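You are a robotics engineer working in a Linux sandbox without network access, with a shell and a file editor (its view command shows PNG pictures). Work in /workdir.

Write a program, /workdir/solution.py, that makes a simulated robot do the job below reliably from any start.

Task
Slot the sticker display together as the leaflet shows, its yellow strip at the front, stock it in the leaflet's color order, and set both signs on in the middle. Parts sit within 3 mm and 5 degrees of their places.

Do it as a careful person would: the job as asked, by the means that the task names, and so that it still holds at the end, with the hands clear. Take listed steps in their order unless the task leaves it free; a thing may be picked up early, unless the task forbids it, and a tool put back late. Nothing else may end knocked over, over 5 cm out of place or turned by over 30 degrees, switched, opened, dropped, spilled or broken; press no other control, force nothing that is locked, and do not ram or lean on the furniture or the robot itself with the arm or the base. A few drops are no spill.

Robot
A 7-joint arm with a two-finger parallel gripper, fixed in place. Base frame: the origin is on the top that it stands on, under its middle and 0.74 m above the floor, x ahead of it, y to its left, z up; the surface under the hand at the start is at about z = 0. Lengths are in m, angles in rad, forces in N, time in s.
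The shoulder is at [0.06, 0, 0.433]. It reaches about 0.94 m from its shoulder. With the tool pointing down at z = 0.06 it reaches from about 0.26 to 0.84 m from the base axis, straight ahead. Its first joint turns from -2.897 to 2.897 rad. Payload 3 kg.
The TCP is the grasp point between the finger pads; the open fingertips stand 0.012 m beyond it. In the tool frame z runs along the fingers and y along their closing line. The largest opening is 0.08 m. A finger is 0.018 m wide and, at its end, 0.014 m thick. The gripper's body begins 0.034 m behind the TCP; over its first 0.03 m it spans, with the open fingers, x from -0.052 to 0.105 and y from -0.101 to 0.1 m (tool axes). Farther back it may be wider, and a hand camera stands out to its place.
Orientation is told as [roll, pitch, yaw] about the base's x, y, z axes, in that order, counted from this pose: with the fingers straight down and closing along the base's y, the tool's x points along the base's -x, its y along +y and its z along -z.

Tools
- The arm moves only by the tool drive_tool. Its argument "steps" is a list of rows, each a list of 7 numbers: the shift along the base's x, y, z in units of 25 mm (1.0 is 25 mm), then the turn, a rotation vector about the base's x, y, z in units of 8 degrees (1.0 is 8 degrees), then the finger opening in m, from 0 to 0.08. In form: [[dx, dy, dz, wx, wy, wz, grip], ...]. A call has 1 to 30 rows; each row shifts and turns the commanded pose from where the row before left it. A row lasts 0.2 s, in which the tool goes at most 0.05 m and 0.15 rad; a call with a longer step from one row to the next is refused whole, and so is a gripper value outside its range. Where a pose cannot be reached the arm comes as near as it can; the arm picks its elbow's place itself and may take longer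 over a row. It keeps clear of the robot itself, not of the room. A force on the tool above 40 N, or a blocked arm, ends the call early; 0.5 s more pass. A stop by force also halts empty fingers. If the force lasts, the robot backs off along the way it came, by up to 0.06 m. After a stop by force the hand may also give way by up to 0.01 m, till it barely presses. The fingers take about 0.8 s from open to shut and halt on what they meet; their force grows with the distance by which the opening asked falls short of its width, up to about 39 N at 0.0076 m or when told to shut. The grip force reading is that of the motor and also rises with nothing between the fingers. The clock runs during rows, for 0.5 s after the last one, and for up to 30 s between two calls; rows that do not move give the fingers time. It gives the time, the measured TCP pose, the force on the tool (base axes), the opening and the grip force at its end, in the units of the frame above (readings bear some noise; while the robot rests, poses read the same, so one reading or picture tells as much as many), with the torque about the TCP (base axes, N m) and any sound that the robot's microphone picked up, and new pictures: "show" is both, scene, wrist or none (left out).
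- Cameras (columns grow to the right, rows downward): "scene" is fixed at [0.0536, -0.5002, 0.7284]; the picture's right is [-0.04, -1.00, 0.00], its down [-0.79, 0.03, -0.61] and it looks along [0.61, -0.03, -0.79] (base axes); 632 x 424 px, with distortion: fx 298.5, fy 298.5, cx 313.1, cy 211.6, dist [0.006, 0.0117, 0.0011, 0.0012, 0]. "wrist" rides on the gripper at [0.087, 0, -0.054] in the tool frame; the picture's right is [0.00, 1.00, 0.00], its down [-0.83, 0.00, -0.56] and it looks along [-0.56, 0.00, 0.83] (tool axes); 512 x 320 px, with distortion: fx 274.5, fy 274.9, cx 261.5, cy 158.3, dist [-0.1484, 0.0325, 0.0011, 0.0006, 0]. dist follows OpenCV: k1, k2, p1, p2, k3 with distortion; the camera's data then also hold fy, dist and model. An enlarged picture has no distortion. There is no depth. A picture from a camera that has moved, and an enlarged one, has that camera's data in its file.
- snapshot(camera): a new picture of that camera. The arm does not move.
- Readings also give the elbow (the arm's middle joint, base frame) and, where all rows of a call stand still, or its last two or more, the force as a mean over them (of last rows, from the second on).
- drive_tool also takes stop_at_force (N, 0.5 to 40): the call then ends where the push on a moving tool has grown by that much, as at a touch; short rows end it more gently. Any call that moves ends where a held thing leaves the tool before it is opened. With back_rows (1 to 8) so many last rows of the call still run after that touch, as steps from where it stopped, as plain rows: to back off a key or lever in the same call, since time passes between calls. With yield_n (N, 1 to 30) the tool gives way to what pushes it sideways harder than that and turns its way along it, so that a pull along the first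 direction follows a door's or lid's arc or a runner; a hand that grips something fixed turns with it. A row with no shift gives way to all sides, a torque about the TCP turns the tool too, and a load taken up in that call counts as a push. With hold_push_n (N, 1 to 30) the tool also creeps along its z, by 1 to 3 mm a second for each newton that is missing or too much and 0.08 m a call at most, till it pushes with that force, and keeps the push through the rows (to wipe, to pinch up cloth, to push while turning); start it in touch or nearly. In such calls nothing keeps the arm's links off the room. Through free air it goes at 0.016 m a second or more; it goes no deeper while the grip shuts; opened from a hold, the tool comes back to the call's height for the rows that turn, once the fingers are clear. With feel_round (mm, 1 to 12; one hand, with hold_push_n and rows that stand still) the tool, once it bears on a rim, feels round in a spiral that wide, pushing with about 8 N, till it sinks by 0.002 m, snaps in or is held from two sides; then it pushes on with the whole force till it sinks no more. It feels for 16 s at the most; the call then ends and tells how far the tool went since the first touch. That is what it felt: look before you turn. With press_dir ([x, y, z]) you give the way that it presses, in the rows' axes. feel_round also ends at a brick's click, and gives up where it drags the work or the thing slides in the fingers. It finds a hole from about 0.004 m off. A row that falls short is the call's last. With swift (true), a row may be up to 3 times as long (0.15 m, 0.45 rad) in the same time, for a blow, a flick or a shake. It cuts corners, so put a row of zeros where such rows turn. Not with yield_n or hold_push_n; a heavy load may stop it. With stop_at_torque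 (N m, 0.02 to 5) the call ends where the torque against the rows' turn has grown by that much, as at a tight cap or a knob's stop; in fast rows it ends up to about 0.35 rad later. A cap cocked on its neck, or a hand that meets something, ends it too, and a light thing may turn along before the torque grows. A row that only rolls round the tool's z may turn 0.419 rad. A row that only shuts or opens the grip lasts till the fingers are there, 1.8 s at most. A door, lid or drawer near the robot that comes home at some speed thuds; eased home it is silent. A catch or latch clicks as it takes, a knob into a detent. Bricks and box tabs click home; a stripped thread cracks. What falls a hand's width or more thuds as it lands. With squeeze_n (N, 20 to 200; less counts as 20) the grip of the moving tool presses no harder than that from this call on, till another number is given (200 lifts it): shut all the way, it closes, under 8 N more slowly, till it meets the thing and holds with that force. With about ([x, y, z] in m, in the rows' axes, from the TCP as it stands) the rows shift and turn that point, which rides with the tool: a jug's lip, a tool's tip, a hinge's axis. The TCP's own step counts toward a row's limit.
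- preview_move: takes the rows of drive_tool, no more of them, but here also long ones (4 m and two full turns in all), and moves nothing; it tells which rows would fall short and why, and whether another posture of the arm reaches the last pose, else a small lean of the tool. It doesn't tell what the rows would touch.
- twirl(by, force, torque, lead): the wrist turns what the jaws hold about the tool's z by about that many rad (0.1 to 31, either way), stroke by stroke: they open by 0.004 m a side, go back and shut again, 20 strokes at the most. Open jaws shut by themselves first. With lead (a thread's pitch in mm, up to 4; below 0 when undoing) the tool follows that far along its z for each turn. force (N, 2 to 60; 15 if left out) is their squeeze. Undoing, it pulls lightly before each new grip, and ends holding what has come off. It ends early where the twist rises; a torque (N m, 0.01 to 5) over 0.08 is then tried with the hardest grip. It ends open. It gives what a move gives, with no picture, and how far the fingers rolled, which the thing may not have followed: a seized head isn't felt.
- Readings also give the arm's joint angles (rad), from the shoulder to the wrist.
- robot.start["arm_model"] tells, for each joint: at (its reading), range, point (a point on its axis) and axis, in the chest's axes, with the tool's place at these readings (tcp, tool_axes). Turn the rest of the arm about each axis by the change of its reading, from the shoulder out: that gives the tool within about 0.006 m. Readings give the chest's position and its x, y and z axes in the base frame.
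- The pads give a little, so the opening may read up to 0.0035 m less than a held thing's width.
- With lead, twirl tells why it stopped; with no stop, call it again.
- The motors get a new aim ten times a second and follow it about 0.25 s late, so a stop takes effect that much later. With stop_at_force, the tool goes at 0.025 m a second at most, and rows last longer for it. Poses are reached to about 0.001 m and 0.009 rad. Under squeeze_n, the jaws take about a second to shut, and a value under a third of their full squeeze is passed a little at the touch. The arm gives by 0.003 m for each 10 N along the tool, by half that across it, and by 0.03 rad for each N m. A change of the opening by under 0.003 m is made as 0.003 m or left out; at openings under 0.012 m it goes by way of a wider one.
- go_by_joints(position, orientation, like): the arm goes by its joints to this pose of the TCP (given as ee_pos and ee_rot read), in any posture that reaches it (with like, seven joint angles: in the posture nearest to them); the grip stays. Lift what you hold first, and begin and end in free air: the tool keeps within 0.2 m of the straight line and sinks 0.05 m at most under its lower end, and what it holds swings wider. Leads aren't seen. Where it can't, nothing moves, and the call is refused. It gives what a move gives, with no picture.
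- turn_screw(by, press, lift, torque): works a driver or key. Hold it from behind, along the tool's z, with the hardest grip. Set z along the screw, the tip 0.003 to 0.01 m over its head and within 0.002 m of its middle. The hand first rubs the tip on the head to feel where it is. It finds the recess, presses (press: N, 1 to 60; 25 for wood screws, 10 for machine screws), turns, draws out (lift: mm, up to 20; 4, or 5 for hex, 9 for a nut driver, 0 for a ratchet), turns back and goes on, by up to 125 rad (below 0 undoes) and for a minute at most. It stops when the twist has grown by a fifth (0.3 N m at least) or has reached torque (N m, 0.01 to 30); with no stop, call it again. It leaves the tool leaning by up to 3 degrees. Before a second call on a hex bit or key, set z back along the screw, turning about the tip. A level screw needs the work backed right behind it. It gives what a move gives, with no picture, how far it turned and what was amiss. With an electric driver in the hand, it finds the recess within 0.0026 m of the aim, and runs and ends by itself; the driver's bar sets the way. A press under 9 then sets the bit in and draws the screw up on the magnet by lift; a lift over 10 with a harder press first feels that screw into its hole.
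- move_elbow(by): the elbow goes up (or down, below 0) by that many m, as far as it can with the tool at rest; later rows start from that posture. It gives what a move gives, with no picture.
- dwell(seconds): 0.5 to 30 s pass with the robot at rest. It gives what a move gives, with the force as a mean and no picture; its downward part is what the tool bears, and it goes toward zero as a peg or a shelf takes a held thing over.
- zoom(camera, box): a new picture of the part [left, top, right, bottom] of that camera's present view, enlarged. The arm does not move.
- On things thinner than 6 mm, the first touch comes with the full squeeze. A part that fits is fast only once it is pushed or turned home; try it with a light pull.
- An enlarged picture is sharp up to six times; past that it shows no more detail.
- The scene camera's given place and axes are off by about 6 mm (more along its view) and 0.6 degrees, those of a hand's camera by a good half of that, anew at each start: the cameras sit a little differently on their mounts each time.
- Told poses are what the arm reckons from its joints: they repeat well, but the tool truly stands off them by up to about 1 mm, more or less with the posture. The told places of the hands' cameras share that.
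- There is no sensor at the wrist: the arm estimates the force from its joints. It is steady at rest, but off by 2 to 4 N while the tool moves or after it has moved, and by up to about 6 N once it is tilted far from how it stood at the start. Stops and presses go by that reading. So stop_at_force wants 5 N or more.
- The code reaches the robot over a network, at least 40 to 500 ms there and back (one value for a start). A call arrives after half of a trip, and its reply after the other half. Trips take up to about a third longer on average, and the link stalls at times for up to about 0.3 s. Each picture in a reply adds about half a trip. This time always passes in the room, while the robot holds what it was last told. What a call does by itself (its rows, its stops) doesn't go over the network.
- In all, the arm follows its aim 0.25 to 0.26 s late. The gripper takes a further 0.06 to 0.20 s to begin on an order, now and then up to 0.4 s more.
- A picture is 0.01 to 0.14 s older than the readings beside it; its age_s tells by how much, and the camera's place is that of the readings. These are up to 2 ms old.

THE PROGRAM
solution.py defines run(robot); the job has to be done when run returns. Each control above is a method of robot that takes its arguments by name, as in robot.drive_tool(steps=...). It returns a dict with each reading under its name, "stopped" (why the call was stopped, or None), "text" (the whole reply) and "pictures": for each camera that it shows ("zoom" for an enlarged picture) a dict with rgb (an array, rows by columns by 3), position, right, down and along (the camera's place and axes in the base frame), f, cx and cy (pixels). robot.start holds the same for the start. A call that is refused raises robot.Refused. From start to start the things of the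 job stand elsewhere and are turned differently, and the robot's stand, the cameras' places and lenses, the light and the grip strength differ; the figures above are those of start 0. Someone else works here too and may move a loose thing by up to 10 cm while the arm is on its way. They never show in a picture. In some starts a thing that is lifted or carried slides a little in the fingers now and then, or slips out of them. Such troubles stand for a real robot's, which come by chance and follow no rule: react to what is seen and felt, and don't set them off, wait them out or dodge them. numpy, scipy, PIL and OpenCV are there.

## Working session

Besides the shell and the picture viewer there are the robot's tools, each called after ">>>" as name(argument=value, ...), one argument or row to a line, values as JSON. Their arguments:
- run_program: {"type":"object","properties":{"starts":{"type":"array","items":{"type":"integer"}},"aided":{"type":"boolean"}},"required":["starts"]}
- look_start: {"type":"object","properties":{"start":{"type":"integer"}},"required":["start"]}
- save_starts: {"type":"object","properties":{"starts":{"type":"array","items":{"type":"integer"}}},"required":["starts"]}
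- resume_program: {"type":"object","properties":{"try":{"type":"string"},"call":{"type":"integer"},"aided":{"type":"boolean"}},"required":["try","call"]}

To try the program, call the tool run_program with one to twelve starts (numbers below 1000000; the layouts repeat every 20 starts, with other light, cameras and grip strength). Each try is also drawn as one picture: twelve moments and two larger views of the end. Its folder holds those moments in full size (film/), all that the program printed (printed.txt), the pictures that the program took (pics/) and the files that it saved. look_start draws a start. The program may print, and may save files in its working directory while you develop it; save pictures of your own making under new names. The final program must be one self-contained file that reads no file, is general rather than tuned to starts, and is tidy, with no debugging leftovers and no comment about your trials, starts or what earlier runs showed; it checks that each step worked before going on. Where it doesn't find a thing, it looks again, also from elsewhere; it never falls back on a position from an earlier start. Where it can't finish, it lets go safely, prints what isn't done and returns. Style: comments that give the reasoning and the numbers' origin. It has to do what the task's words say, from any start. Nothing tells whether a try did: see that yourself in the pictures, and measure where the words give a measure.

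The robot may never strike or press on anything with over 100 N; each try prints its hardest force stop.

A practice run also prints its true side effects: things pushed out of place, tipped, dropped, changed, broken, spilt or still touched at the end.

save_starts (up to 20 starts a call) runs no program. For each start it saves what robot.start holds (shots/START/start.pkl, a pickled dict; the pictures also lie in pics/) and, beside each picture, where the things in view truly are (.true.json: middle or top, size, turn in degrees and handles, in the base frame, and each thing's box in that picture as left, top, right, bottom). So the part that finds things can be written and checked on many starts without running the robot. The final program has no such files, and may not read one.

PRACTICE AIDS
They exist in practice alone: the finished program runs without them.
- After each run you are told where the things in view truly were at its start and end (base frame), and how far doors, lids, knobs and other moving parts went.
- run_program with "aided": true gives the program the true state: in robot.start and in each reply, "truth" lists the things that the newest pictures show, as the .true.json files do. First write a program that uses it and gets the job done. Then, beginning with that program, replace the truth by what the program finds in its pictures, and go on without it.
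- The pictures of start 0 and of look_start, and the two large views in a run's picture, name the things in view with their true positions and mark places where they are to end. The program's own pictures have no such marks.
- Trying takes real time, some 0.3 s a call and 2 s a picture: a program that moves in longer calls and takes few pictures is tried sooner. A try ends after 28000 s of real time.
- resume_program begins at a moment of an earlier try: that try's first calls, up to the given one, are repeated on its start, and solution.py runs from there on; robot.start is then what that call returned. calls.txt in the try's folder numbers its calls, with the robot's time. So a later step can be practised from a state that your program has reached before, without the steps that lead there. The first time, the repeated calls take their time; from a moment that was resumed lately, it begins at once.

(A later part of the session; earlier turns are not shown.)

```bash
cd /workdir; cat src/10_geometry.py src/20_kit.py
```

```text
import collections
import contextlib
import functools
import itertools

import cv2
import numpy as np
from scipy.ndimage import distance_transform_edt, maximum_filter1d
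from scipy.optimize import linear_sum_assignment
from scipy.spatial import ConvexHull
from scipy.spatial.transform import Rotation

MM = 0.001
DEG = np.pi / 180
EX, EY, EZ = np.eye(3)


# ----------------------------------------------------------------------------
# Frames: 4 x 4 matrices, metres
# ----------------------------------------------------------------------------

def frame(origin=(0, 0, 0), axes=None):
    T = np.eye(4)
    T[:3, 3] = origin
    if axes is not None:
        T[:3, :3] = axes
    return T


def shift(x=0.0, y=0.0, z=0.0):
    return frame((x, y, z))


def turn(axis, angle):
    return frame(axes=Rotation.from_rotvec(np.asarray(axis, float) * angle).as_matrix())


def twist(six):
    """The frame for a shift (three numbers) and a rotation vector (three more); or many at once."""
    six = np.array(six, float)
    T = np.zeros(six.shape[:-1] + (4, 4))
    T[..., :3, :3] = Rotation.from_rotvec(six[..., 3:].reshape(-1, 3)).as_matrix().reshape(T[..., :3, :3].shape)
    T[..., :3, 3], T[..., 3, 3] = six[..., :3], 1
    return T


def untwist(T):
    return np.r_[T[:3, 3], Rotation.from_matrix(T[:3, :3]).as_rotvec()]


def inverse(T):
    # Not by the transpose: with that, rounding errors would treble at each refit of a pose.
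    return np.linalg.inv(T)


def apply(T, points):
    return np.asarray(points, float) @ T[:3, :3].T + T[:3, 3]


def unit(v):
    v = np.asarray(v, float)
    return v / np.maximum(np.linalg.norm(v, axis=-1, keepdims=True), 1e-12)


def heading(v):
    return np.arctan2(v[1], v[0])


def apart(A, B):
    """Distance and angle between two frames."""
    six = untwist(inverse(A) @ B)
    return np.linalg.norm(six[:3]), np.linalg.norm(six[3:])


def between(A, B, share):
    """The frame that share of the way from A to B, on a straight line and the short way round."""
    spin = Rotation.from_matrix(B[:3, :3] @ A[:3, :3].T).as_rotvec()
    return frame(A[:3, 3] + share * (B[:3, 3] - A[:3, 3]),
                 Rotation.from_rotvec(share * spin).as_matrix() @ A[:3, :3])


def corners_of(low, high):
    return np.array(list(itertools.product(*zip(low, high))), float)


def distances_to_blocks(points, blocks):
    """From each point to the nearest block (low and high corner); zero if it lies inside."""
    outside = np.maximum(0, np.maximum(blocks[:, None, 0] - points, points - blocks[:, None, 1]))
    return np.sqrt((outside ** 2).sum(2).min(0))


def scatter(count, dimensions):
    """Evenly spread points in the unit square or cube (an additive recurrence: no grid, no clumps)."""
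    root = 2.0
    for _ in range(20):
        root = (1 + root) ** (1 / (dimensions + 1))
    return (0.5 + np.outer(np.arange(count), root ** -np.arange(1, dimensions + 1.0))) % 1


class Shape:
    """A rigid thing in its own frame, built in millimetres and kept in metres.

    It has four descriptions: points along its edges and coloured specks on its faces (both
    are matched with pictures), convex solids (they hide what is behind them) and points on
    its skin (for clearances).
    """

    def __init__(self, colour, speck_area=4.0):
        self.colour = colour
        self.speck_area = speck_area
        self.edge_step = 0.4 * speck_area ** 0.5
        # One row per edge point: place, direction, the normals of the two faces that meet
        # there, and the way to the brighter side where that is known.
        self.edges = np.zeros((0, 5, 3))
        self.specks = np.zeros((0, 2, 3))     # place and normal
        self.paints = np.zeros(0, "U8")       # each speck's colour
        self.solids = []
        self.skin = np.zeros((0, 3))
        self.vertices = np.zeros((0, 3))

    def edge(self, a, b, normal, other, bright=(0, 0, 0)):
        count = max(1, int(np.linalg.norm(b - a) / self.edge_step))
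        rows = np.empty((count, 5, 3))
        rows[:, 0] = (a + np.outer((np.arange(count) + 0.5) / count, b - a)) * MM
        rows[:, 1:] = [unit(b - a), normal, other, bright]
        self.edges = np.concatenate([self.edges, rows])

    @staticmethod
    def within(outline, normal, points):
        flat = np.delete(np.eye(3), np.argmax(abs(normal)), axis=1)
        polygon = (outline @ flat).astype(np.float32)
        return np.array([cv2.pointPolygonTest(polygon, tuple(p), False) >= 0 for p in points @ flat], bool)

    def face(self, outline, normal):
        outline = np.array(outline)
        u = unit(outline[1] - outline[0]) if len(outline) == 4 else np.eye(3)[np.argmin(abs(normal))]
        axes = np.array([u, np.cross(normal, u)])
        flat = (outline - outline[0]) @ axes.T
        size = np.ptp(flat, axis=0)
        points = outline[0] + (flat.min(0) + size * scatter(round(size.prod() / self.speck_area), 2)) @ axes
        points = points[self.within(outline, normal, points)]
        rows = np.stack([points * MM, np.tile(normal, (len(points), 1))], 1)
        self.specks = np.concatenate([self.specks, rows])
        self.paints = np.append(self.paints, [self.colour] * len(points))

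    def solid(self, vertices):
        vertices, step = np.array(vertices, float), 2 * self.speck_area ** 0.5
        hull = ConvexHull(vertices)
        self.solids.append(np.unique(np.round(hull.equations, 6), axis=0) * [1, 1, 1, MM])
        self.vertices = np.concatenate([self.vertices, vertices * MM])
        points = [self.skin / MM, vertices]
        for triangle in vertices[hull.simplices]:
            a, b, c = min(itertools.permutations(triangle), key=lambda t: np.linalg.norm(t[2] - t[1]))
            for s in np.linspace(0, 1, int(np.linalg.norm(b - a) / step) + 2):
                p, q = a + s * (b - a), a + s * (c - a)
                points.append(np.linspace(p, q, int(np.linalg.norm(q - p) / step) + 2))
        points = np.concatenate(points)
        _, first = np.unique(np.round(points / (0.7 * step)), axis=0, return_index=True)
        self.skin = np.concatenate([points[first], vertices]) * MM
        return self

    def prism(self, outline, low, high, axis):
        """Edges and faces of an anticlockwise outline drawn out along x (0), y (1) or z (2)."""
        u, v = np.delete(np.eye(3), axis, axis=0)
        w = np.eye(3)[axis]
        points = [a * u + b * v for a, b in outline]
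        steps = [np.subtract(q, p) for p, q in zip(outline, outline[1:] + outline[:1])]
        normals = [unit(d[1] * u - d[0] * v) for d in steps]
        for i, p in enumerate(points):
            q = points[(i + 1) % len(points)]
            self.face([p + low * w, q + low * w, q + high * w, p + high * w], normals[i])
            self.edge(p + low * w, q + low * w, normals[i], -w)
            self.edge(p + high * w, q + high * w, normals[i], w)
            if normals[i] @ normals[i - 1] < 0.9:
                self.edge(p + low * w, p + high * w, normals[i], normals[i - 1])
        self.face([p + low * w for p in points], -w)
        self.face([p + high * w for p in points], w)
        return self

    def block(self, low, high):
        (x0, y0, z0), (x1, y1, z1) = low, high
        return self.prism([(x0, y0), (x1, y0), (x1, y1), (x0, y1)], z0, z1, 2).solid(corners_of(low, high))

    def plate(self, lower, upper, thickness):
        """A sheet in the x-z plane between two profiles, both given from left to right."""
        self.prism(lower + upper[::-1], -thickness / 2, thickness / 2, 1)
        cuts = sorted({x for x, _ in lower + upper})
        for x0, x1 in zip(cuts, cuts[1:]):
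            self.solid([(x, y, np.interp(x + nudge, *zip(*profile)))
                        for x, nudge in ((x0, 1e-6), (x1, -1e-6)) for profile in (lower, upper)
                        for y in (-thickness / 2, thickness / 2)])
        return self

    def mark(self, outline, normal, colour, brightness=0):
        """Print or a hole on a face. No colour: any will do. Its rim counts as an edge where the
        inside is known to be brighter (1) or darker (-1) than the outside."""
        outline = np.array(outline, float)
        on = np.nonzero((self.specks[:, 1] @ normal > 0.9)
                        & (abs((self.specks[:, 0] / MM - outline[0]) @ normal) < 0.5))[0]
        self.paints[on[self.within(outline, normal, self.specks[on, 0] / MM)]] = colour
        for a, b in zip(outline, np.roll(outline, -1, axis=0)) if brightness else ():
            inward = np.cross(normal, unit(b - a))
            self.edge(a, b, normal, normal, brightness * inward * np.sign(inward @ (outline.mean(0) - a)))
        return self

    def colours(self):
        return [self.colour] + sorted(set(self.paints) - {self.colour, ""})

    def probes(self):
        return Probes(self)

    def corners(self):
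        return corners_of(self.vertices.min(0), self.vertices.max(0))

    @property
    def size(self):
        return np.ptp(self.vertices, axis=0)

    @property
    def middle(self):
        return self.corners.mean(0)


class Probes:
    """Places at which a picture is asked about a shape: the specks, which should show their
    colour, and a halo 2 mm outside the edges, which should not where an edge is the outline."""

    def __init__(self, shape):
        specks, paints = shape.specks[shape.paints != ""], shape.paints[shape.paints != ""]
        halo = shape.edges[:, 0] + 2 * MM * unit(shape.edges[:, 2] + shape.edges[:, 3])
        hull = ConvexHull(shape.vertices).equations
        outer = ((halo @ hull[:, :3].T + hull[:, 3]).max(1) > MM) & ~shape.edges[:, 4].any(1)
        self.place = np.r_[specks[:, 0], halo[outer]].astype(np.float32)
        self.normals = [np.r_[specks[:, 1], shape.edges[outer, k]].astype(np.float32) for k in (2, 3)]
        self.paint = np.r_[[shape.colours.index(paint) for paint in paints], [0] * outer.sum()]
        self.sign = np.r_[[1] * len(specks), [-1] * outer.sum()].astype(np.float32)
        # The halo counts as a band 3 mm wide.
        self.area = np.where(self.sign > 0, shape.speck_area, 3 * shape.edge_step).astype(np.float32) * MM ** 2

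    def cover(self, eyes, pick=slice(None)):
        """The area that each probe stands for, as seen from each eye."""
        place = self.place[pick]
        first, second = (eyes @ n[pick].T - (place * n[pick]).sum(1) for n in self.normals)
        distance = np.sqrt((eyes ** 2).sum(1)[:, None] - 2 * eyes @ place.T + (place ** 2).sum(1))
        return self.area[pick] * np.where(self.sign[pick] > 0, np.maximum(first, 0) / distance, first * second < 0)


def oblong(centre, length, width, u=EX, v=EY):
    return [np.array(centre) + i * length / 2 * u + j * width / 2 * v
            for i, j in ((-1, -1), (1, -1), (1, 1), (-1, 1))]


def circle(centre, radius, u=EX, v=EY, count=20):
    return [np.array(centre) + radius * (np.cos(a) * u + np.sin(a) * v)
            for a in np.arange(count) * 2 * np.pi / count]


# ----------------------------------------------------------------------------
# The kit. All sizes (mm) were measured in enlarged pictures of its parts.
# A part's frame sits under its middle, x along it, z up. The display's frame sits on the
# middle of the base's top, x to the right and y to the back as seen from the yellow strip.
# ----------------------------------------------------------------------------

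# Brown is sought before orange: it may pass for orange, but not the other way round.
BOX_COLOURS = ("red", "brown", "orange", "yellow", "green", "teal", "blue", "purple", "pink")
MAT_HEIGHT = 9
BASE_HEIGHT = 18
SIDE_X = 74.55                                # the two slots
SLOT_DEPTH = 8
PEG_Y = (-2.5, 22.0)                          # low step, high step
PEG_HEIGHT = 9
RAIL_Y = (-36.75, -12.25, 12.25, 36.75)       # the sides' notches; the last takes the back panel
RISE = 24                                     # from one tier to the next
BOX_PITCH = 47


def base_shape():
    shape = Shape("wood", 9.0).block((-100, -68, -BASE_HEIGHT), (100, 68, 0))
    for x in (-SIDE_X, SIDE_X):
        shape.mark(oblong((x, 0, 0), 7.3, 101.1), EZ, "", -1)
    shape.mark(oblong((0, -59.55, 0.4), 150.1, 10.9), EZ, "", -1)
    return shape.mark(oblong((0, -59.55, 0.4), 146.9, 7.8), EZ, "yellow", 1)


def step_shape(height, holes_only=False):
    ends = (-70.75, -11.85, 0), (70.75, 11.85, height)
    shape = Shape("wood").solid(corners_of(*ends)) if holes_only else Shape("wood").block(*ends)
    for x in (-45, 45):
        shape.mark(circle((x, 0, 0), 3.5), -EZ, "", -1).mark(circle((x, 0, height), 3.5), EZ, "", -1)
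    return shape


def side_shape():
    upper = []
    for tier, x in enumerate(RAIL_Y):
        top, floor = 30 + RISE * tier, 19 + RISE * tier if tier < 3 else 79
        upper += [(x - 8, top)] if tier else [(-50, top - 3), (-47, top)]
        upper += [(x - 4.4, top), (x - 2.9, top - 1.5), (x - 2.9, floor), (x + 2.9, floor), (x + 2.9, top - 1.5)]
    upper += [(x + 4.4, top), (46, top), (50, top - 4)]
    return Shape("mint").plate([(-50, 2), (-48, 0), (48, 0), (50, 2)], upper, 6)


def rail_shape(height):
    half = [(69.6, 0), (71.1, 1.5), (71.1, height / 2), (77.9, height / 2), (77.9, 1.5), (79.4, 0),
            (86.5, 0), (89.5, 3)]
    upper = [(-89.5, height - 3), (-86.5, height), (86.5, height), (89.5, height - 3)]
    return Shape("white").plate([(-x, z) for x, z in half[::-1]] + half, upper, 5)


def holder_shape(length):
    """The two bars between which a side or a rail stands on the mat."""
    shape = Shape("wood").solid(corners_of((-length / 2, 3.4, 0), (length / 2, 10, 10)))
    return shape.solid(corners_of((-length / 2, -10, 0), (length / 2, -3.4, 10)))


def box_shape(colour):
    shape = Shape(colour).block((-23, -8.5, 0), (23, 8.5, 64))
    for normal in (EY, -EY):
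        # The white ring lies nearer the top, so it tells which end is up.
        shape.mark(circle(8.5 * normal + 41 * EZ, 17.5, EX, EZ), normal, "white", 1)
        shape.mark(circle(8.5 * normal + 41 * EZ, 11.5, EX, EZ), normal, "")
        shape.mark(oblong(8.5 * normal + 12 * EZ, 38, 8, EX, EZ), normal, "")
    return shape


def sign_shape(colour, leg, width, height, picture):
    """A board 3 mm thick on a forked foot."""
    shape = Shape(colour, width / 36).block((-width / 2, -1.5, leg + 3), (width / 2, 1.5, height))
    shape.prism([(-4.1, 0), (-2.9, 0), (-2.9, leg), (2.9, leg), (2.9, 0), (4.1, 0), (4.1, leg + 3), (-4.1, leg + 3)],
                -15, 15, 0)
    for y0, y1, z0 in ((-4.1, -2.9, 0), (2.9, 4.1, 0), (-2.9, 2.9, leg)):
        shape.solid(corners_of((-15, y0, z0), (15, y1, leg + 3)))
    for normal in (EY, -EY):
        shape.mark(oblong(1.5 * normal + picture[0] * EZ, *picture[1:], EX, EZ), normal, "")
    return shape


PLAN_MIDDLE = np.array([151, 0, 44.7])    # the leaflet's view from above: where it is, and its scale
PLAN_SCALE = 0.45


def leaflet_shape():
    """An A3 sheet, with twelve drawings in three rows; it is read from its -y side."""
    shape = Shape("white", 36.0).block((-210, 0, 0), (210, 3, 297))
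    for x, z in itertools.product((-151, -50, 50, 151), (45, 131, 217)):
        shape.mark(oblong((x, 0, z), 70, 54, EX, EZ), -EY, "")
    shape.mark(oblong(PLAN_MIDDLE, 200 * PLAN_SCALE, 136 * PLAN_SCALE, EX, EZ), -EY, "wood", -1)
    return shape.mark(oblong(PLAN_MIDDLE, 179 * PLAN_SCALE, 84 * PLAN_SCALE, EX, EZ), -EY, "")


def mat_shape():
    return Shape("mat", 100.0).block((-380, -180, -1), (380, 180, 0))


def table_shape():
    """The wood round the mat, in the mat's frame."""
    shape = Shape("wood", 1e5)
    for side in (-1, 1):
        shape.solid(corners_of((side * 378, -2000, -2), (side * 2000, 2000, -1)))
        shape.solid(corners_of((-2000, side * 178, -2), (2000, side * 2000, -1)))
    return shape


def pedestal_shape():
    """The robot's own slab and column, in the base frame."""
    shape = Shape("black", 25.0).solid(corners_of((-215, -135, 0), (150, 225, 103)))
    return shape.solid(corners_of((-110, -90, 103), (130, 90, 300)))
```

```bash
cd /workdir; cat src/30_vision.py
```

```text
# ----------------------------------------------------------------------------
# Seeing: colours give a thing's rough pose, its edges the exact one
# ----------------------------------------------------------------------------

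# Each colour from deep shade to full light, as a camera of average gain shows it.
PALETTE = {
    "mat": ((26, 42, 61), (40, 57, 78), (62, 79, 103), (88, 108, 137)),
    "wood": ((47, 35, 6), (72, 57, 27), (121, 97, 61), (199, 163, 115)),
    "white": ((68, 66, 56), (89, 88, 78), (132, 130, 121), (205, 202, 190)),
    "mint": ((20, 48, 32), (38, 69, 55), (73, 102, 84), (122, 162, 142)),
    "amber": ((74, 52, 2), (115, 88, 8), (137, 105, 16), (180, 137, 30)),
    "red": ((46, 1, 1), (84, 5, 3), (127, 21, 14), (190, 43, 38)),
    "orange": ((79, 39, 1), (115, 59, 3), (165, 87, 13), (232, 123, 30)),
    "yellow": ((84, 70, 1), (120, 100, 3), (165, 142, 16), (229, 192, 33)),
    "green": ((2, 42, 5), (6, 67, 17), (27, 99, 33), (57, 140, 66)),
    "teal": ((1, 44, 42), (2, 66, 66), (11, 100, 96), (28, 144, 138)),
    "blue": ((1, 16, 46), (2, 31, 74), (14, 54, 116), (43, 89, 170)),
    "purple": ((22, 2, 44), (43, 7, 68), (70, 30, 100), (110, 63, 151)),
    "pink": ((76, 23, 48), (106, 48, 74), (158, 88, 112), (233, 136, 169)),
    "brown": ((27, 9, 1), (46, 23, 3), (76, 40, 14), (108, 67, 39)),
}
LOOK_ALIKES = {"orange": "brown", "yellow": "amber", "amber": "yellow"}     # what may pass for each, in shade


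def tint(rgb):
    """Two numbers for the hue and its strength, and the logarithm of the brightness."""
    r, g, b = np.moveaxis(np.asarray(rgb, np.float32) + 8, -1, 0)    # the offset calms grain in the dark
    total = r + g + b
    return np.stack([r - b, (2 * g - r - b) / 3 ** 0.5], -1) / total[..., None], np.log(total / 3)


def colour_misfit(rgb, colour, gain):
    """Squared distance from a colour of the palette, in units of its spread over light and shade."""
    hue, light = tint(rgb / gain)
    shades = np.concatenate([np.linspace(*pair, 4) for pair in itertools.pairwise(PALETTE[colour])])
    hues, lights = tint(np.minimum(shades, 255 / gain))     # a bright camera cuts off the strongest channel
    expected = np.stack([np.interp(light, lights, h) for h in hues.T], -1)
    strength, way, miss = np.linalg.norm(expected, axis=-1), unit(expected), hue - expected
    grain = 0.9 / np.exp(light) / np.sqrt(gain.mean())
    along, across = (miss * way).sum(-1), miss[..., 0] * way[..., 1] - miss[..., 1] * way[..., 0]
    beyond = np.maximum(0, np.maximum(lights[0] - light, light - lights[-1]) - 0.12)
    return ((along / (0.02 + 0.1 * strength + grain)) ** 2 + (across / (0.008 + 0.035 * strength + grain)) ** 2
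            + (beyond / 0.12) ** 2)


@functools.cache
def likeness_tables(gain):
    """How well each colour fits, beside the best one (0 to 1), for 64 levels of red, green and blue.
    The levels go by the square root, so they are finer in the dark."""
    rgb = (np.indices((64, 64, 64), np.float32).reshape(3, -1).T + 0.5) ** 2 / 16
    misfits = {colour: colour_misfit(rgb, colour, np.float32(gain)) for colour in PALETTE}
    best = np.minimum(np.min(list(misfits.values()), axis=0), 12)
    return {colour: (1 / (1 + np.exp(np.minimum(misfit - best - 3, 30)))).astype(np.float32)
            for colour, misfit in misfits.items()}


class Thing:
    def __init__(self, name, shape, pose=None):
        self.name, self.shape, self.pose = name, shape, pose

    @property
    def middle(self):
        return apply(self.pose, self.shape.middle)

    @property
    def bottom(self):
        return apply(self.pose, self.shape.vertices)[:, 2].min()

    @property
    def top(self):
        return apply(self.pose, self.shape.corners)[:, 2].max()

    def hit(self, eye, rays):
        """How far each ray from the eye goes till it enters the thing (infinity if it doesn't)."""
        eye, rays = apply(inverse(self.pose), eye), rays @ self.pose[:3, :3]

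        def entry(planes, rays):
            # Shrunk a little, so that a solid does not hide its own edges.
            height, fall = planes[:, :3] @ eye + planes[:, 3] + 0.15 * MM, -planes[:, :3] @ rays.T + 1e-12
            cut = height[:, None] / fall
            first, last = np.where(fall > 0, cut, 0).max(0), np.where(fall < 0, cut, np.inf).min(0)
            return np.where(first < last, first, np.inf)

        low, high = self.shape.corners[[0, -1]]
        depth = entry(np.c_[np.r_[np.eye(3), -np.eye(3)], np.r_[-high, low]], rays)
        near = np.isfinite(depth)
        if near.any():
            depth[near] = np.min([entry(planes, rays[near]) for planes in self.shape.solids], axis=0)
        return depth


class Camera:
    """What is learnt about a camera: how it sits off its told pose, and the gain of its red, green and blue."""

    def __init__(self):
        self.error = np.zeros(6)
        self.gain = np.ones(3)


class View:
    """An enlarged (so undistorted) picture."""

    def __init__(self, picture, camera, hand=None):
        self.camera, self.hand = camera, hand
        self.rgb = picture["rgb"].astype(np.float32)
        self.told = frame(picture["position"], Rotation.from_matrix(
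            np.transpose([picture[key] for key in ("right", "down", "along")])).as_matrix())
        self.f, self.centre = picture["f"], np.array([picture["cx"], picture["cy"]])
        self.size = np.array(self.rgb.shape[1::-1])
        r, g, b = np.moveaxis((4 * np.sqrt(cv2.GaussianBlur(self.rgb, (0, 0), 0.6))).astype(np.int32), -1, 0)
        self.levels = (r * 64 + g) * 64 + b
        self.shadows = {}

    @property
    def pose(self):
        return self.told @ twist(self.camera.error)

    def likeness(self, colour):
        return likeness_tables(tuple(self.camera.gain))[colour][self.levels]

    def bluest(self):
        """The pixels of the largest blue patch. That is the mat, whatever the camera's gain."""
        blue = -cv2.blur(tint(self.rgb)[0][..., 0], (5, 5))
        _, patches = cv2.connectedComponents((blue > max(0.01, 0.35 * np.quantile(blue, 0.98))).astype(np.uint8))
        return patches == 1 + np.bincount(patches.ravel(), minlength=2)[1:].argmax()

    def project(self, points):
        q = apply(inverse(self.pose), points)
        return q[..., :2] / np.maximum(q[..., 2:], 1e-3) * self.f + self.centre

    def shows(self, pixels, border=0):
        return ((pixels >= border) & (pixels <= self.size - 1 - border)).all(-1)

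    def rays(self, pixels):
        return unit(np.c_[(pixels - self.centre) / self.f, np.ones(len(pixels))]) @ self.pose[:3, :3].T

    def on_level(self, pixels, z):
        """Where these pixels' rays come down to a height."""
        eye, rays = self.pose[:3, 3], self.rays(pixels)
        return eye + rays * ((z - eye[2]) / np.minimum(rays[:, 2], -1e-3))[:, None]

    def shadow(self, thing):
        """The distance to a thing at every other pixel, kept for as long as it stays put."""
        relative = inverse(self.pose) @ thing.pose
        if thing not in self.shadows or not np.array_equal(self.shadows[thing][0], relative):
            depth = np.full(self.size[::-1] // 2, np.inf, np.float32)
            outline = self.project(apply(thing.pose, thing.shape.corners)) / 2
            if apply(relative, thing.shape.corners)[:, 2].min() < 0:    # it reaches behind the camera
                outline = np.array([(0, 0), self.size])
            x0, y0, x1, y1 = np.clip([outline.min(0), outline.max(0) + 1], 0, self.size // 2).astype(int).ravel()
            y, x = np.mgrid[y0:y1, x0:x1].reshape(2, -1)
            depth[y, x] = thing.hit(self.pose[:3, 3], self.rays(2 * np.c_[x, y] + 0.5))
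            self.shadows[thing] = relative, depth
        return self.shadows[thing][1]


class Evidence:
    """What one view says for and against a shape at any pose, given the things known already."""

    def __init__(self, view, shape, others):
        self.view, self.shape = view, shape
        depth = np.full(view.size[::-1] // 2, 9.0, np.float32)
        taken = np.zeros(depth.shape, np.uint8)
        for other in others + ([view.hand] if view.hand else []):
            depth = np.minimum(depth, view.shadow(other))
            if {shape.colour, LOOK_ALIKES.get(shape.colour)} & set(other.shape.colours):
                taken |= np.isfinite(view.shadow(other))
        size, spread = tuple(view.size), np.ones((3, 3), np.uint8)
        self.depth = cv2.resize(cv2.erode(depth, spread), size, interpolation=cv2.INTER_NEAREST)
        taken = cv2.resize(cv2.dilate(taken, spread), size, interpolation=cv2.INTER_NEAREST) > 0
        self.votes = np.array([2 * view.likeness(colour) - 1 for colour in shape.colours])
        # Colour that a known thing accounts for speaks neither for this one nor against it.
        self.votes[0][taken] = np.minimum(self.votes[0][taken], 0)

    def weigh(self, poses, count=160):
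        """For each pose, in m^2: the votes' sum, the area that is seen, the area that faces the camera,
        and the area that is seen but says nothing."""
        view, probes = self.view, self.shape.probes
        relative = (inverse(view.pose) @ poses).astype(np.float32)
        eyes = -np.einsum("nij,ni->nj", relative[:, :3, :3], relative[:, :3, 3])
        # A few probes stand in for all, drawn by how much of the picture they take up.
        share = np.cumsum(probes.cover(eyes[::1 + len(eyes) // 8]).mean(0) + 0.02 * probes.area)
        pick = np.searchsorted(share, (np.arange(count) + 0.5) / count * share[-1])
        area = probes.cover(eyes, pick) * (share[-1] / count / np.diff(share, prepend=0)[pick])
        x, y, z = (relative[:, :3, :3] @ probes.place[pick].T + relative[:, :3, 3:]).transpose(1, 0, 2)
        z = np.maximum(z, 1e-3)
        u, v = x / z * view.f + view.centre[0] + 0.5, y / z * view.f + view.centre[1] + 0.5
        shown = (u >= 0) & (u < view.size[0]) & (v >= 0) & (v < view.size[1])
        pixel = (v * shown).astype(np.int32) * view.size[0] + (u * shown).astype(np.int32)
        seen = area * (shown & (self.depth.take(pixel) > np.sqrt(x * x + y * y + z * z) - 3 * MM))
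        votes = self.votes.take(pixel + probes.paint[pick] * self.depth.size) * probes.sign[pick]
        return np.array([(seen * votes).sum(1), seen.sum(1), area.sum(1), (seen * (votes == 0)).sum(1)])


def climb(evidence, poses, pivot, spread, rounds=12, tries=40):
    """Improves each pose by random steps, dropping the worst as it goes; returns the rest, best first.
    The spread is given along and about the pivot's axes."""
    rng = np.random.default_rng(0)
    for k in range(rounds):
        # Each step is of its own size and leaves some axes alone, or the weak axes would never settle.
        size = 0.88 ** k * 10 ** rng.uniform(-0.7, 0.2, (len(poses), tries, 1))
        steps = rng.normal(size=(len(poses), tries, 6)) * spread * size * (rng.random((len(poses), tries, 6)) < 0.45)
        steps[:, 0] = 0
        trials = (poses @ pivot)[:, None] @ twist(steps) @ inverse(pivot)
        votes = sum(e.weigh(trials.reshape(-1, 4, 4))[0] for e in evidence).reshape(len(poses), tries)
        order = np.argsort(-votes.max(1))[:max(1, len(poses) * 4 // 5)]
        poses = trials[order, votes.argmax(1)[order]]
    return poses


def edge_offsets(view, thing, others, reach):
    """Looks across the thing's visible edges for the picture's own. Returns the edge points (base frame),
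    the pixels by which each would move per metre, and the offsets found (nan where there is no edge)."""
    C = view.pose
    points, ways = apply(thing.pose, thing.shape.edges[:, 0]), thing.shape.edges[:, 1:] @ thing.pose[:3, :3].T
    rays = unit(points - C[:3, 3])
    facing = -np.einsum("nkj,nj->nk", ways[:, 1:3], rays)
    keep = np.nonzero(view.shows(view.project(points), 4) & (facing.max(1) > 0.08)
                      & (abs((ways[:, 0] * rays).sum(1)) < 0.97))[0]
    for other in {thing, view.hand, *others} - {None}:
        keep = keep[other.hit(C[:3, 3], rays[keep]) > np.linalg.norm(points[keep] - C[:3, 3], axis=1)]
    if not len(keep):
        return np.zeros((0, 3)), np.zeros((0, 3)), np.zeros(0)
    points, ways, facing = points[keep], ways[keep], facing[keep]

    q, pixels = apply(inverse(C), points), view.project(points)
    motion = (C[:3, :2].T - q[:, :2, None] / q[:, 2:, None] * C[:3, 2]) * (view.f / q[:, 2:, None])
    along = unit(np.einsum("nij,nj->ni", motion, ways[:, 0]))
    across = along[:, ::-1] * [-1, 1]
    across *= np.where(np.einsum("ni,nij,nj->n", across, motion, ways[:, 1] + ways[:, 2]) < 0, -1, 1)[:, None]
    slope = np.einsum("ni,nij->nj", across, motion)     # on the outline it points outward

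    def profile(image, offsets, aside=0):
        spots = (pixels + aside * along)[:, None] + offsets[:, None] * across[:, None]
        return cv2.remap(image, spots.astype(np.float32), None, cv2.INTER_LINEAR, borderMode=cv2.BORDER_REPLICATE)

    offsets = np.arange(-reach - 1.5, reach + 1.6, 0.5)
    rgb = sum(profile(view.rgb, offsets, aside) for aside in (-2, -1, 0, 1, 2)) / (5 * view.camera.gain)
    change = rgb[:, 4:] + rgb[:, 3:-1] - rgb[:, 1:-3] - rgb[:, :-4]
    strength, offsets = np.linalg.norm(change, axis=2), offsets[3:-3]
    strength[(slope * ways[:, 3]).sum(1)[:, None] * change.sum(2) < 0] = 0
    before, peak, after = strength[:, :-2], strength[:, 1:-1], strength[:, 2:]
    merit = (peak > before) * (peak >= after) * (peak > 14) * np.sqrt(peak) * np.exp(-(offsets / reach) ** 2)
    # On the outline, the thing's colour lies inside and seldom outside; a fold has it on both sides.
    own = view.likeness(thing.shape.colour)
    inside, outside = profile(own, offsets - 2), profile(own, offsets + 2)
    merit *= 0.2 + np.where((facing.min(1) < 0.08)[:, None], inside * (1 - 0.7 * outside), np.maximum(inside, outside))
    best = np.arange(len(points)), merit.argmax(1)
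    found = offsets[best[1]] + 0.25 * (after - before)[best] / np.maximum(2 * peak - before - after, 1e-6)[best]
    return points, slope, np.where(merit[best] > 0, found, np.nan)


def fit(group, views, others, pivot, spread, reaches=(4, 3, 2, 2), loose_camera=None, fingers=False):
    """Moves a group of things as one, till their edges lie on those in the views.

    The spread says how far it may be off, along and about the axes of the pivot (a frame in the base
    frame). With loose_camera (a spread, too) the camera's error is fitted along. Returns the share
    of the edge points that lie on an edge, and that share among the edges across the axis where it is least:
    a long thing that is off lengthwise still has most of its edges right.
    """
    camera = views[0].camera
    poses, error = [thing.pose for thing in group], camera.error
    scale = np.r_[spread, np.zeros(6) if loose_camera is None else loose_camera] + 1e-9
    state = np.zeros(12)
    for reach in reaches:
        here, rows, misses = pivot @ twist(state[:6] * scale[:6]), [], []
        for view in views:
            for thing in group + ([view.hand] if fingers else []):
                points, slope, offsets = edge_offsets(view, thing, [t for t in group + others if t is not thing], reach)
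                rows.append(np.hstack([sign * part @ T[:3, :3] for sign, T in ((thing in group, here), (-1, view.pose))
                                       for part in (slope, np.cross(points - T[:3, 3], slope))]) * scale)
                misses.append(offsets)
        J, miss = np.concatenate(rows), np.concatenate(misses)
        across, found = unit(J[:, :3] / scale[:3]) ** 2, np.isfinite(miss)
        J, miss = J[found], miss[found]
        step = np.zeros(12)
        for _ in range(6):
            # Neighbouring points err together, so each counts as if it were off by 2 pixels.
            weight = 0.25 / (1 + ((miss - J @ step) / max(0.4, reach / 5)) ** 2)
            stiffness = J.T @ (J * weight[:, None]) + np.eye(12)
            step = np.linalg.solve(stiffness, J.T @ (weight * miss) - state)
        state += step
        found[found] = abs(miss - J @ step) < 0.8
        move = pivot @ twist(state[:6] * scale[:6]) @ inverse(pivot)
        for thing, pose in zip(group, poses):
            thing.pose = move @ pose
        if loose_camera is not None:
            camera.error = error + state[6:] * scale[6:]
    return found.sum() / max(len(found), 20), (found @ across / np.maximum(across.sum(0), 1)).min()


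def agreement(thing, views, others):
    """How well the colours bear out a thing's pose (-1 to 1), and how many times over it is seen.
    Where it stands before something of its own colour, that counts half."""
    sums = np.array([Evidence(view, thing.shape, others).weigh(thing.pose[None], 400)[:, 0] for view in views])
    return (sums[:, 0] + 0.5 * sums[:, 3]).sum() / max(sums[:, 1].sum(), 1e-9), (sums[:, 1] / sums[:, 2]).sum()


def merit_by_view(thing, pose, views, others):
    """A pose's merit in close views, each of which may shift it by the millimetre that the arm errs from posture to posture."""
    merits = []
    for view in views:
        trial = Thing(thing.name, thing.shape, pose)
        share, _ = fit([trial], [view], others, frame(trial.middle), [0.0005] * 3 + [0.002] * 3, (4, 2, 2))
        match, seen = agreement(trial, [view], others)
        merits.append(np.array([share + match, 1]) * (seen + 1e-6))
    return np.divide(*sum(merits))


Trial = collections.namedtuple("Trial", "score merit pose")


def refine(thing, views, others, pivot, near, far, hints=()):
    """Brings a pose up to date, and returns its merit (agreement plus share of edges). The pivot is in the
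    thing's frame. The pose should be right within the near spread. If the pictures leave a doubt, the hints (other
    poses) are tried, and colour leads the way over the far spread; but one view says little about depth, so
    such a find has to be clearly better."""
    def tried(pose, spread, handicap):
        thing.pose = pose
        share, weakest = fit([thing], views, others, pose @ pivot, spread, (6, 4, 3, 2) if handicap else (5, 3, 2, 2))
        merit = agreement(thing, views, others)[0] + share
        return Trial(merit + weakest - handicap if merit > 1.1 or not handicap else 0, merit, thing.pose)

    before = thing.pose
    trials = [tried(before, near, 0)]
    if trials[0].score < 2.3:
        evidence = [Evidence(view, thing.shape, others) for view in views]
        starts = [*hints, climb(evidence, before[None], pivot, np.array(far), 16)[0]]
        trials += [tried(pose, np.maximum(near, 0.4 * np.array(far)), 0.45) for pose in starts]
    _, merit, thing.pose = max(trials, key=lambda trial: trial.score)
    return merit


def guesses(evidence, stance, floor, slack, count, tumbled):
    """Poses that lay some level edge of the shape along some bit of the outline of its colour."""
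    rng, shape = np.random.default_rng(0), evidence[0].shape
    places, ways = apply(stance, shape.edges[:, 0]), shape.edges[:, 1] @ stance[:3, :3].T
    level = np.nonzero((abs(ways[:, 2]) < 0.01) & ~shape.edges[:, 4].any(1))[0]
    outlines = []
    for e in evidence:
        patch = cv2.morphologyEx((e.votes[0] > 0.1).astype(np.uint8), cv2.MORPH_OPEN, np.ones((2, 2), np.uint8))
        lines = [c[:, 0] for c in cv2.findContours(patch, cv2.RETR_LIST, cv2.CHAIN_APPROX_NONE)[0] if len(c) > 24]
        chords = np.concatenate([np.c_[c, np.roll(c, 14, 0)] for c in lines] + [np.zeros((0, 4))]).reshape(-1, 2, 2)
        chords = chords[e.view.shows(chords, 2).all(1) & np.isfinite(floor(e.view.on_level(chords[:, 0], 0.03)))]
        outlines += [(e.view, chords)] if len(chords) else []
    poses = [np.zeros((0, 4, 4))]
    for view, chords in outlines:
        n = count // len(outlines)
        edge, chord = rng.choice(level, n), rng.choice(chords, n)
        underside = floor(view.on_level(chord[:, 0], 0.01 + places[edge, 2])) + rng.uniform(-slack, slack, n)
        a, b = (view.on_level(chord[:, k], np.nan_to_num(underside) + places[edge, 2]) for k in (0, 1))
        yaw = heading((b - a).T) - heading(ways[edge].T) + np.pi * rng.integers(2, size=n)
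        turned = twist(np.outer(yaw, [0, 0, 0, 0, 0, 1]))
        if tumbled:     # two turns leave the edge on its line in the picture: about itself, and in the rays' plane
            for axis, most in ((b - a, 45), (np.cross(b - a, a - view.pose[:3, 3]), 30)):
                turned = twist(np.c_[np.zeros((n, 3)), unit(axis) * rng.uniform(-most, most, (n, 1)) * DEG]) @ turned
        turned[:, :3, 3] = (a + b) / 2 - np.einsum("nij,nj->ni", turned[:, :3, :3], places[edge])
        poses.append(turned[abs(turned[:, 2, 3] - floor(turned[:, :3, 3])) <= slack] @ stance)
    return np.concatenate(poses)


def search(thing, views, others, stances, floor, slack=0.003, lean=0.0, tumbled=False):
    """Looks for a thing that rests in one of these stances: exactly, leaning by about so much round its x,
    or tumbled any way from there. floor(points) gives the height of its underside there, give or take the slack,
    and nan where it can't be. Returns (merit, pose) of the best find."""
    shape, finds = thing.shape, [(0.0, None)]
    evidence = [Evidence(view, shape, others) for view in views]
    for stance in stances if views else ():
        poses = guesses(evidence, stance, floor, slack, 9000 if tumbled else 3000, tumbled)
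        votes = sum(e.weigh(poses, 64)[0] for e in evidence) if len(poses) else np.zeros(0)
        order = np.argsort(-votes)
        poses = poses[order[votes[order] > 0.5 * votes.max(initial=0)]]
        x, y, z = np.ptp(apply(stance, shape.corners), axis=0)
        pivot = inverse(stance) @ shift(z=z / 2 * tumbled)
        tilts = 0.015 / np.maximum([y, x], z) if tumbled else np.array([lean, 0])
        rough = np.r_[0.003 + 0.05 * x, 0.003 + 0.05 * y, 0.005 if tumbled else 0.001, tilts, 0.008 / max(x, y)]
        fine = np.r_[0.003, 0.003, min(slack, 0.008), np.minimum(tilts, 0.05) + 0.004, 0.05]
        # Colour alone may favour a look-alike, so the three best places each get to show their edges.
        for _ in range(3):
            if not len(poses) or max(merit for merit, _ in finds) > 1.5:
                break
            offsets = apply(stance @ inverse(poses[0]), poses[:, :3, :3] @ shape.middle + poses[:, :3, 3])
            here = (abs(offsets[:, :2]) < 0.015 + 0.25 * np.array([x, y])).all(1)
            watching = [e for e in evidence if e.weigh(poses[:1], 32)[1].any()]
            if watching:
                pose = climb(watching, poses[here][:30 if tumbled else 10], pivot, rough, 20 if tumbled else 12)[0]
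                trial = Thing(thing.name, shape, pose)
                share, _ = fit([trial], [e.view for e in watching], others, pose @ pivot, fine)
                sums = np.array([e.weigh(trial.pose[None], 400)[:, 0] for e in watching])
                if (sums[:, 1] / sums[:, 2]).sum() > 0.4 and abs(trial.bottom - floor(trial.middle)) < 2.3 * slack:
                    finds.append((sums[:, 0].sum() / sums[:, 1].sum() + share, trial.pose))
            poses = poses[~here]
    return max(finds, key=lambda find: find[0])
```

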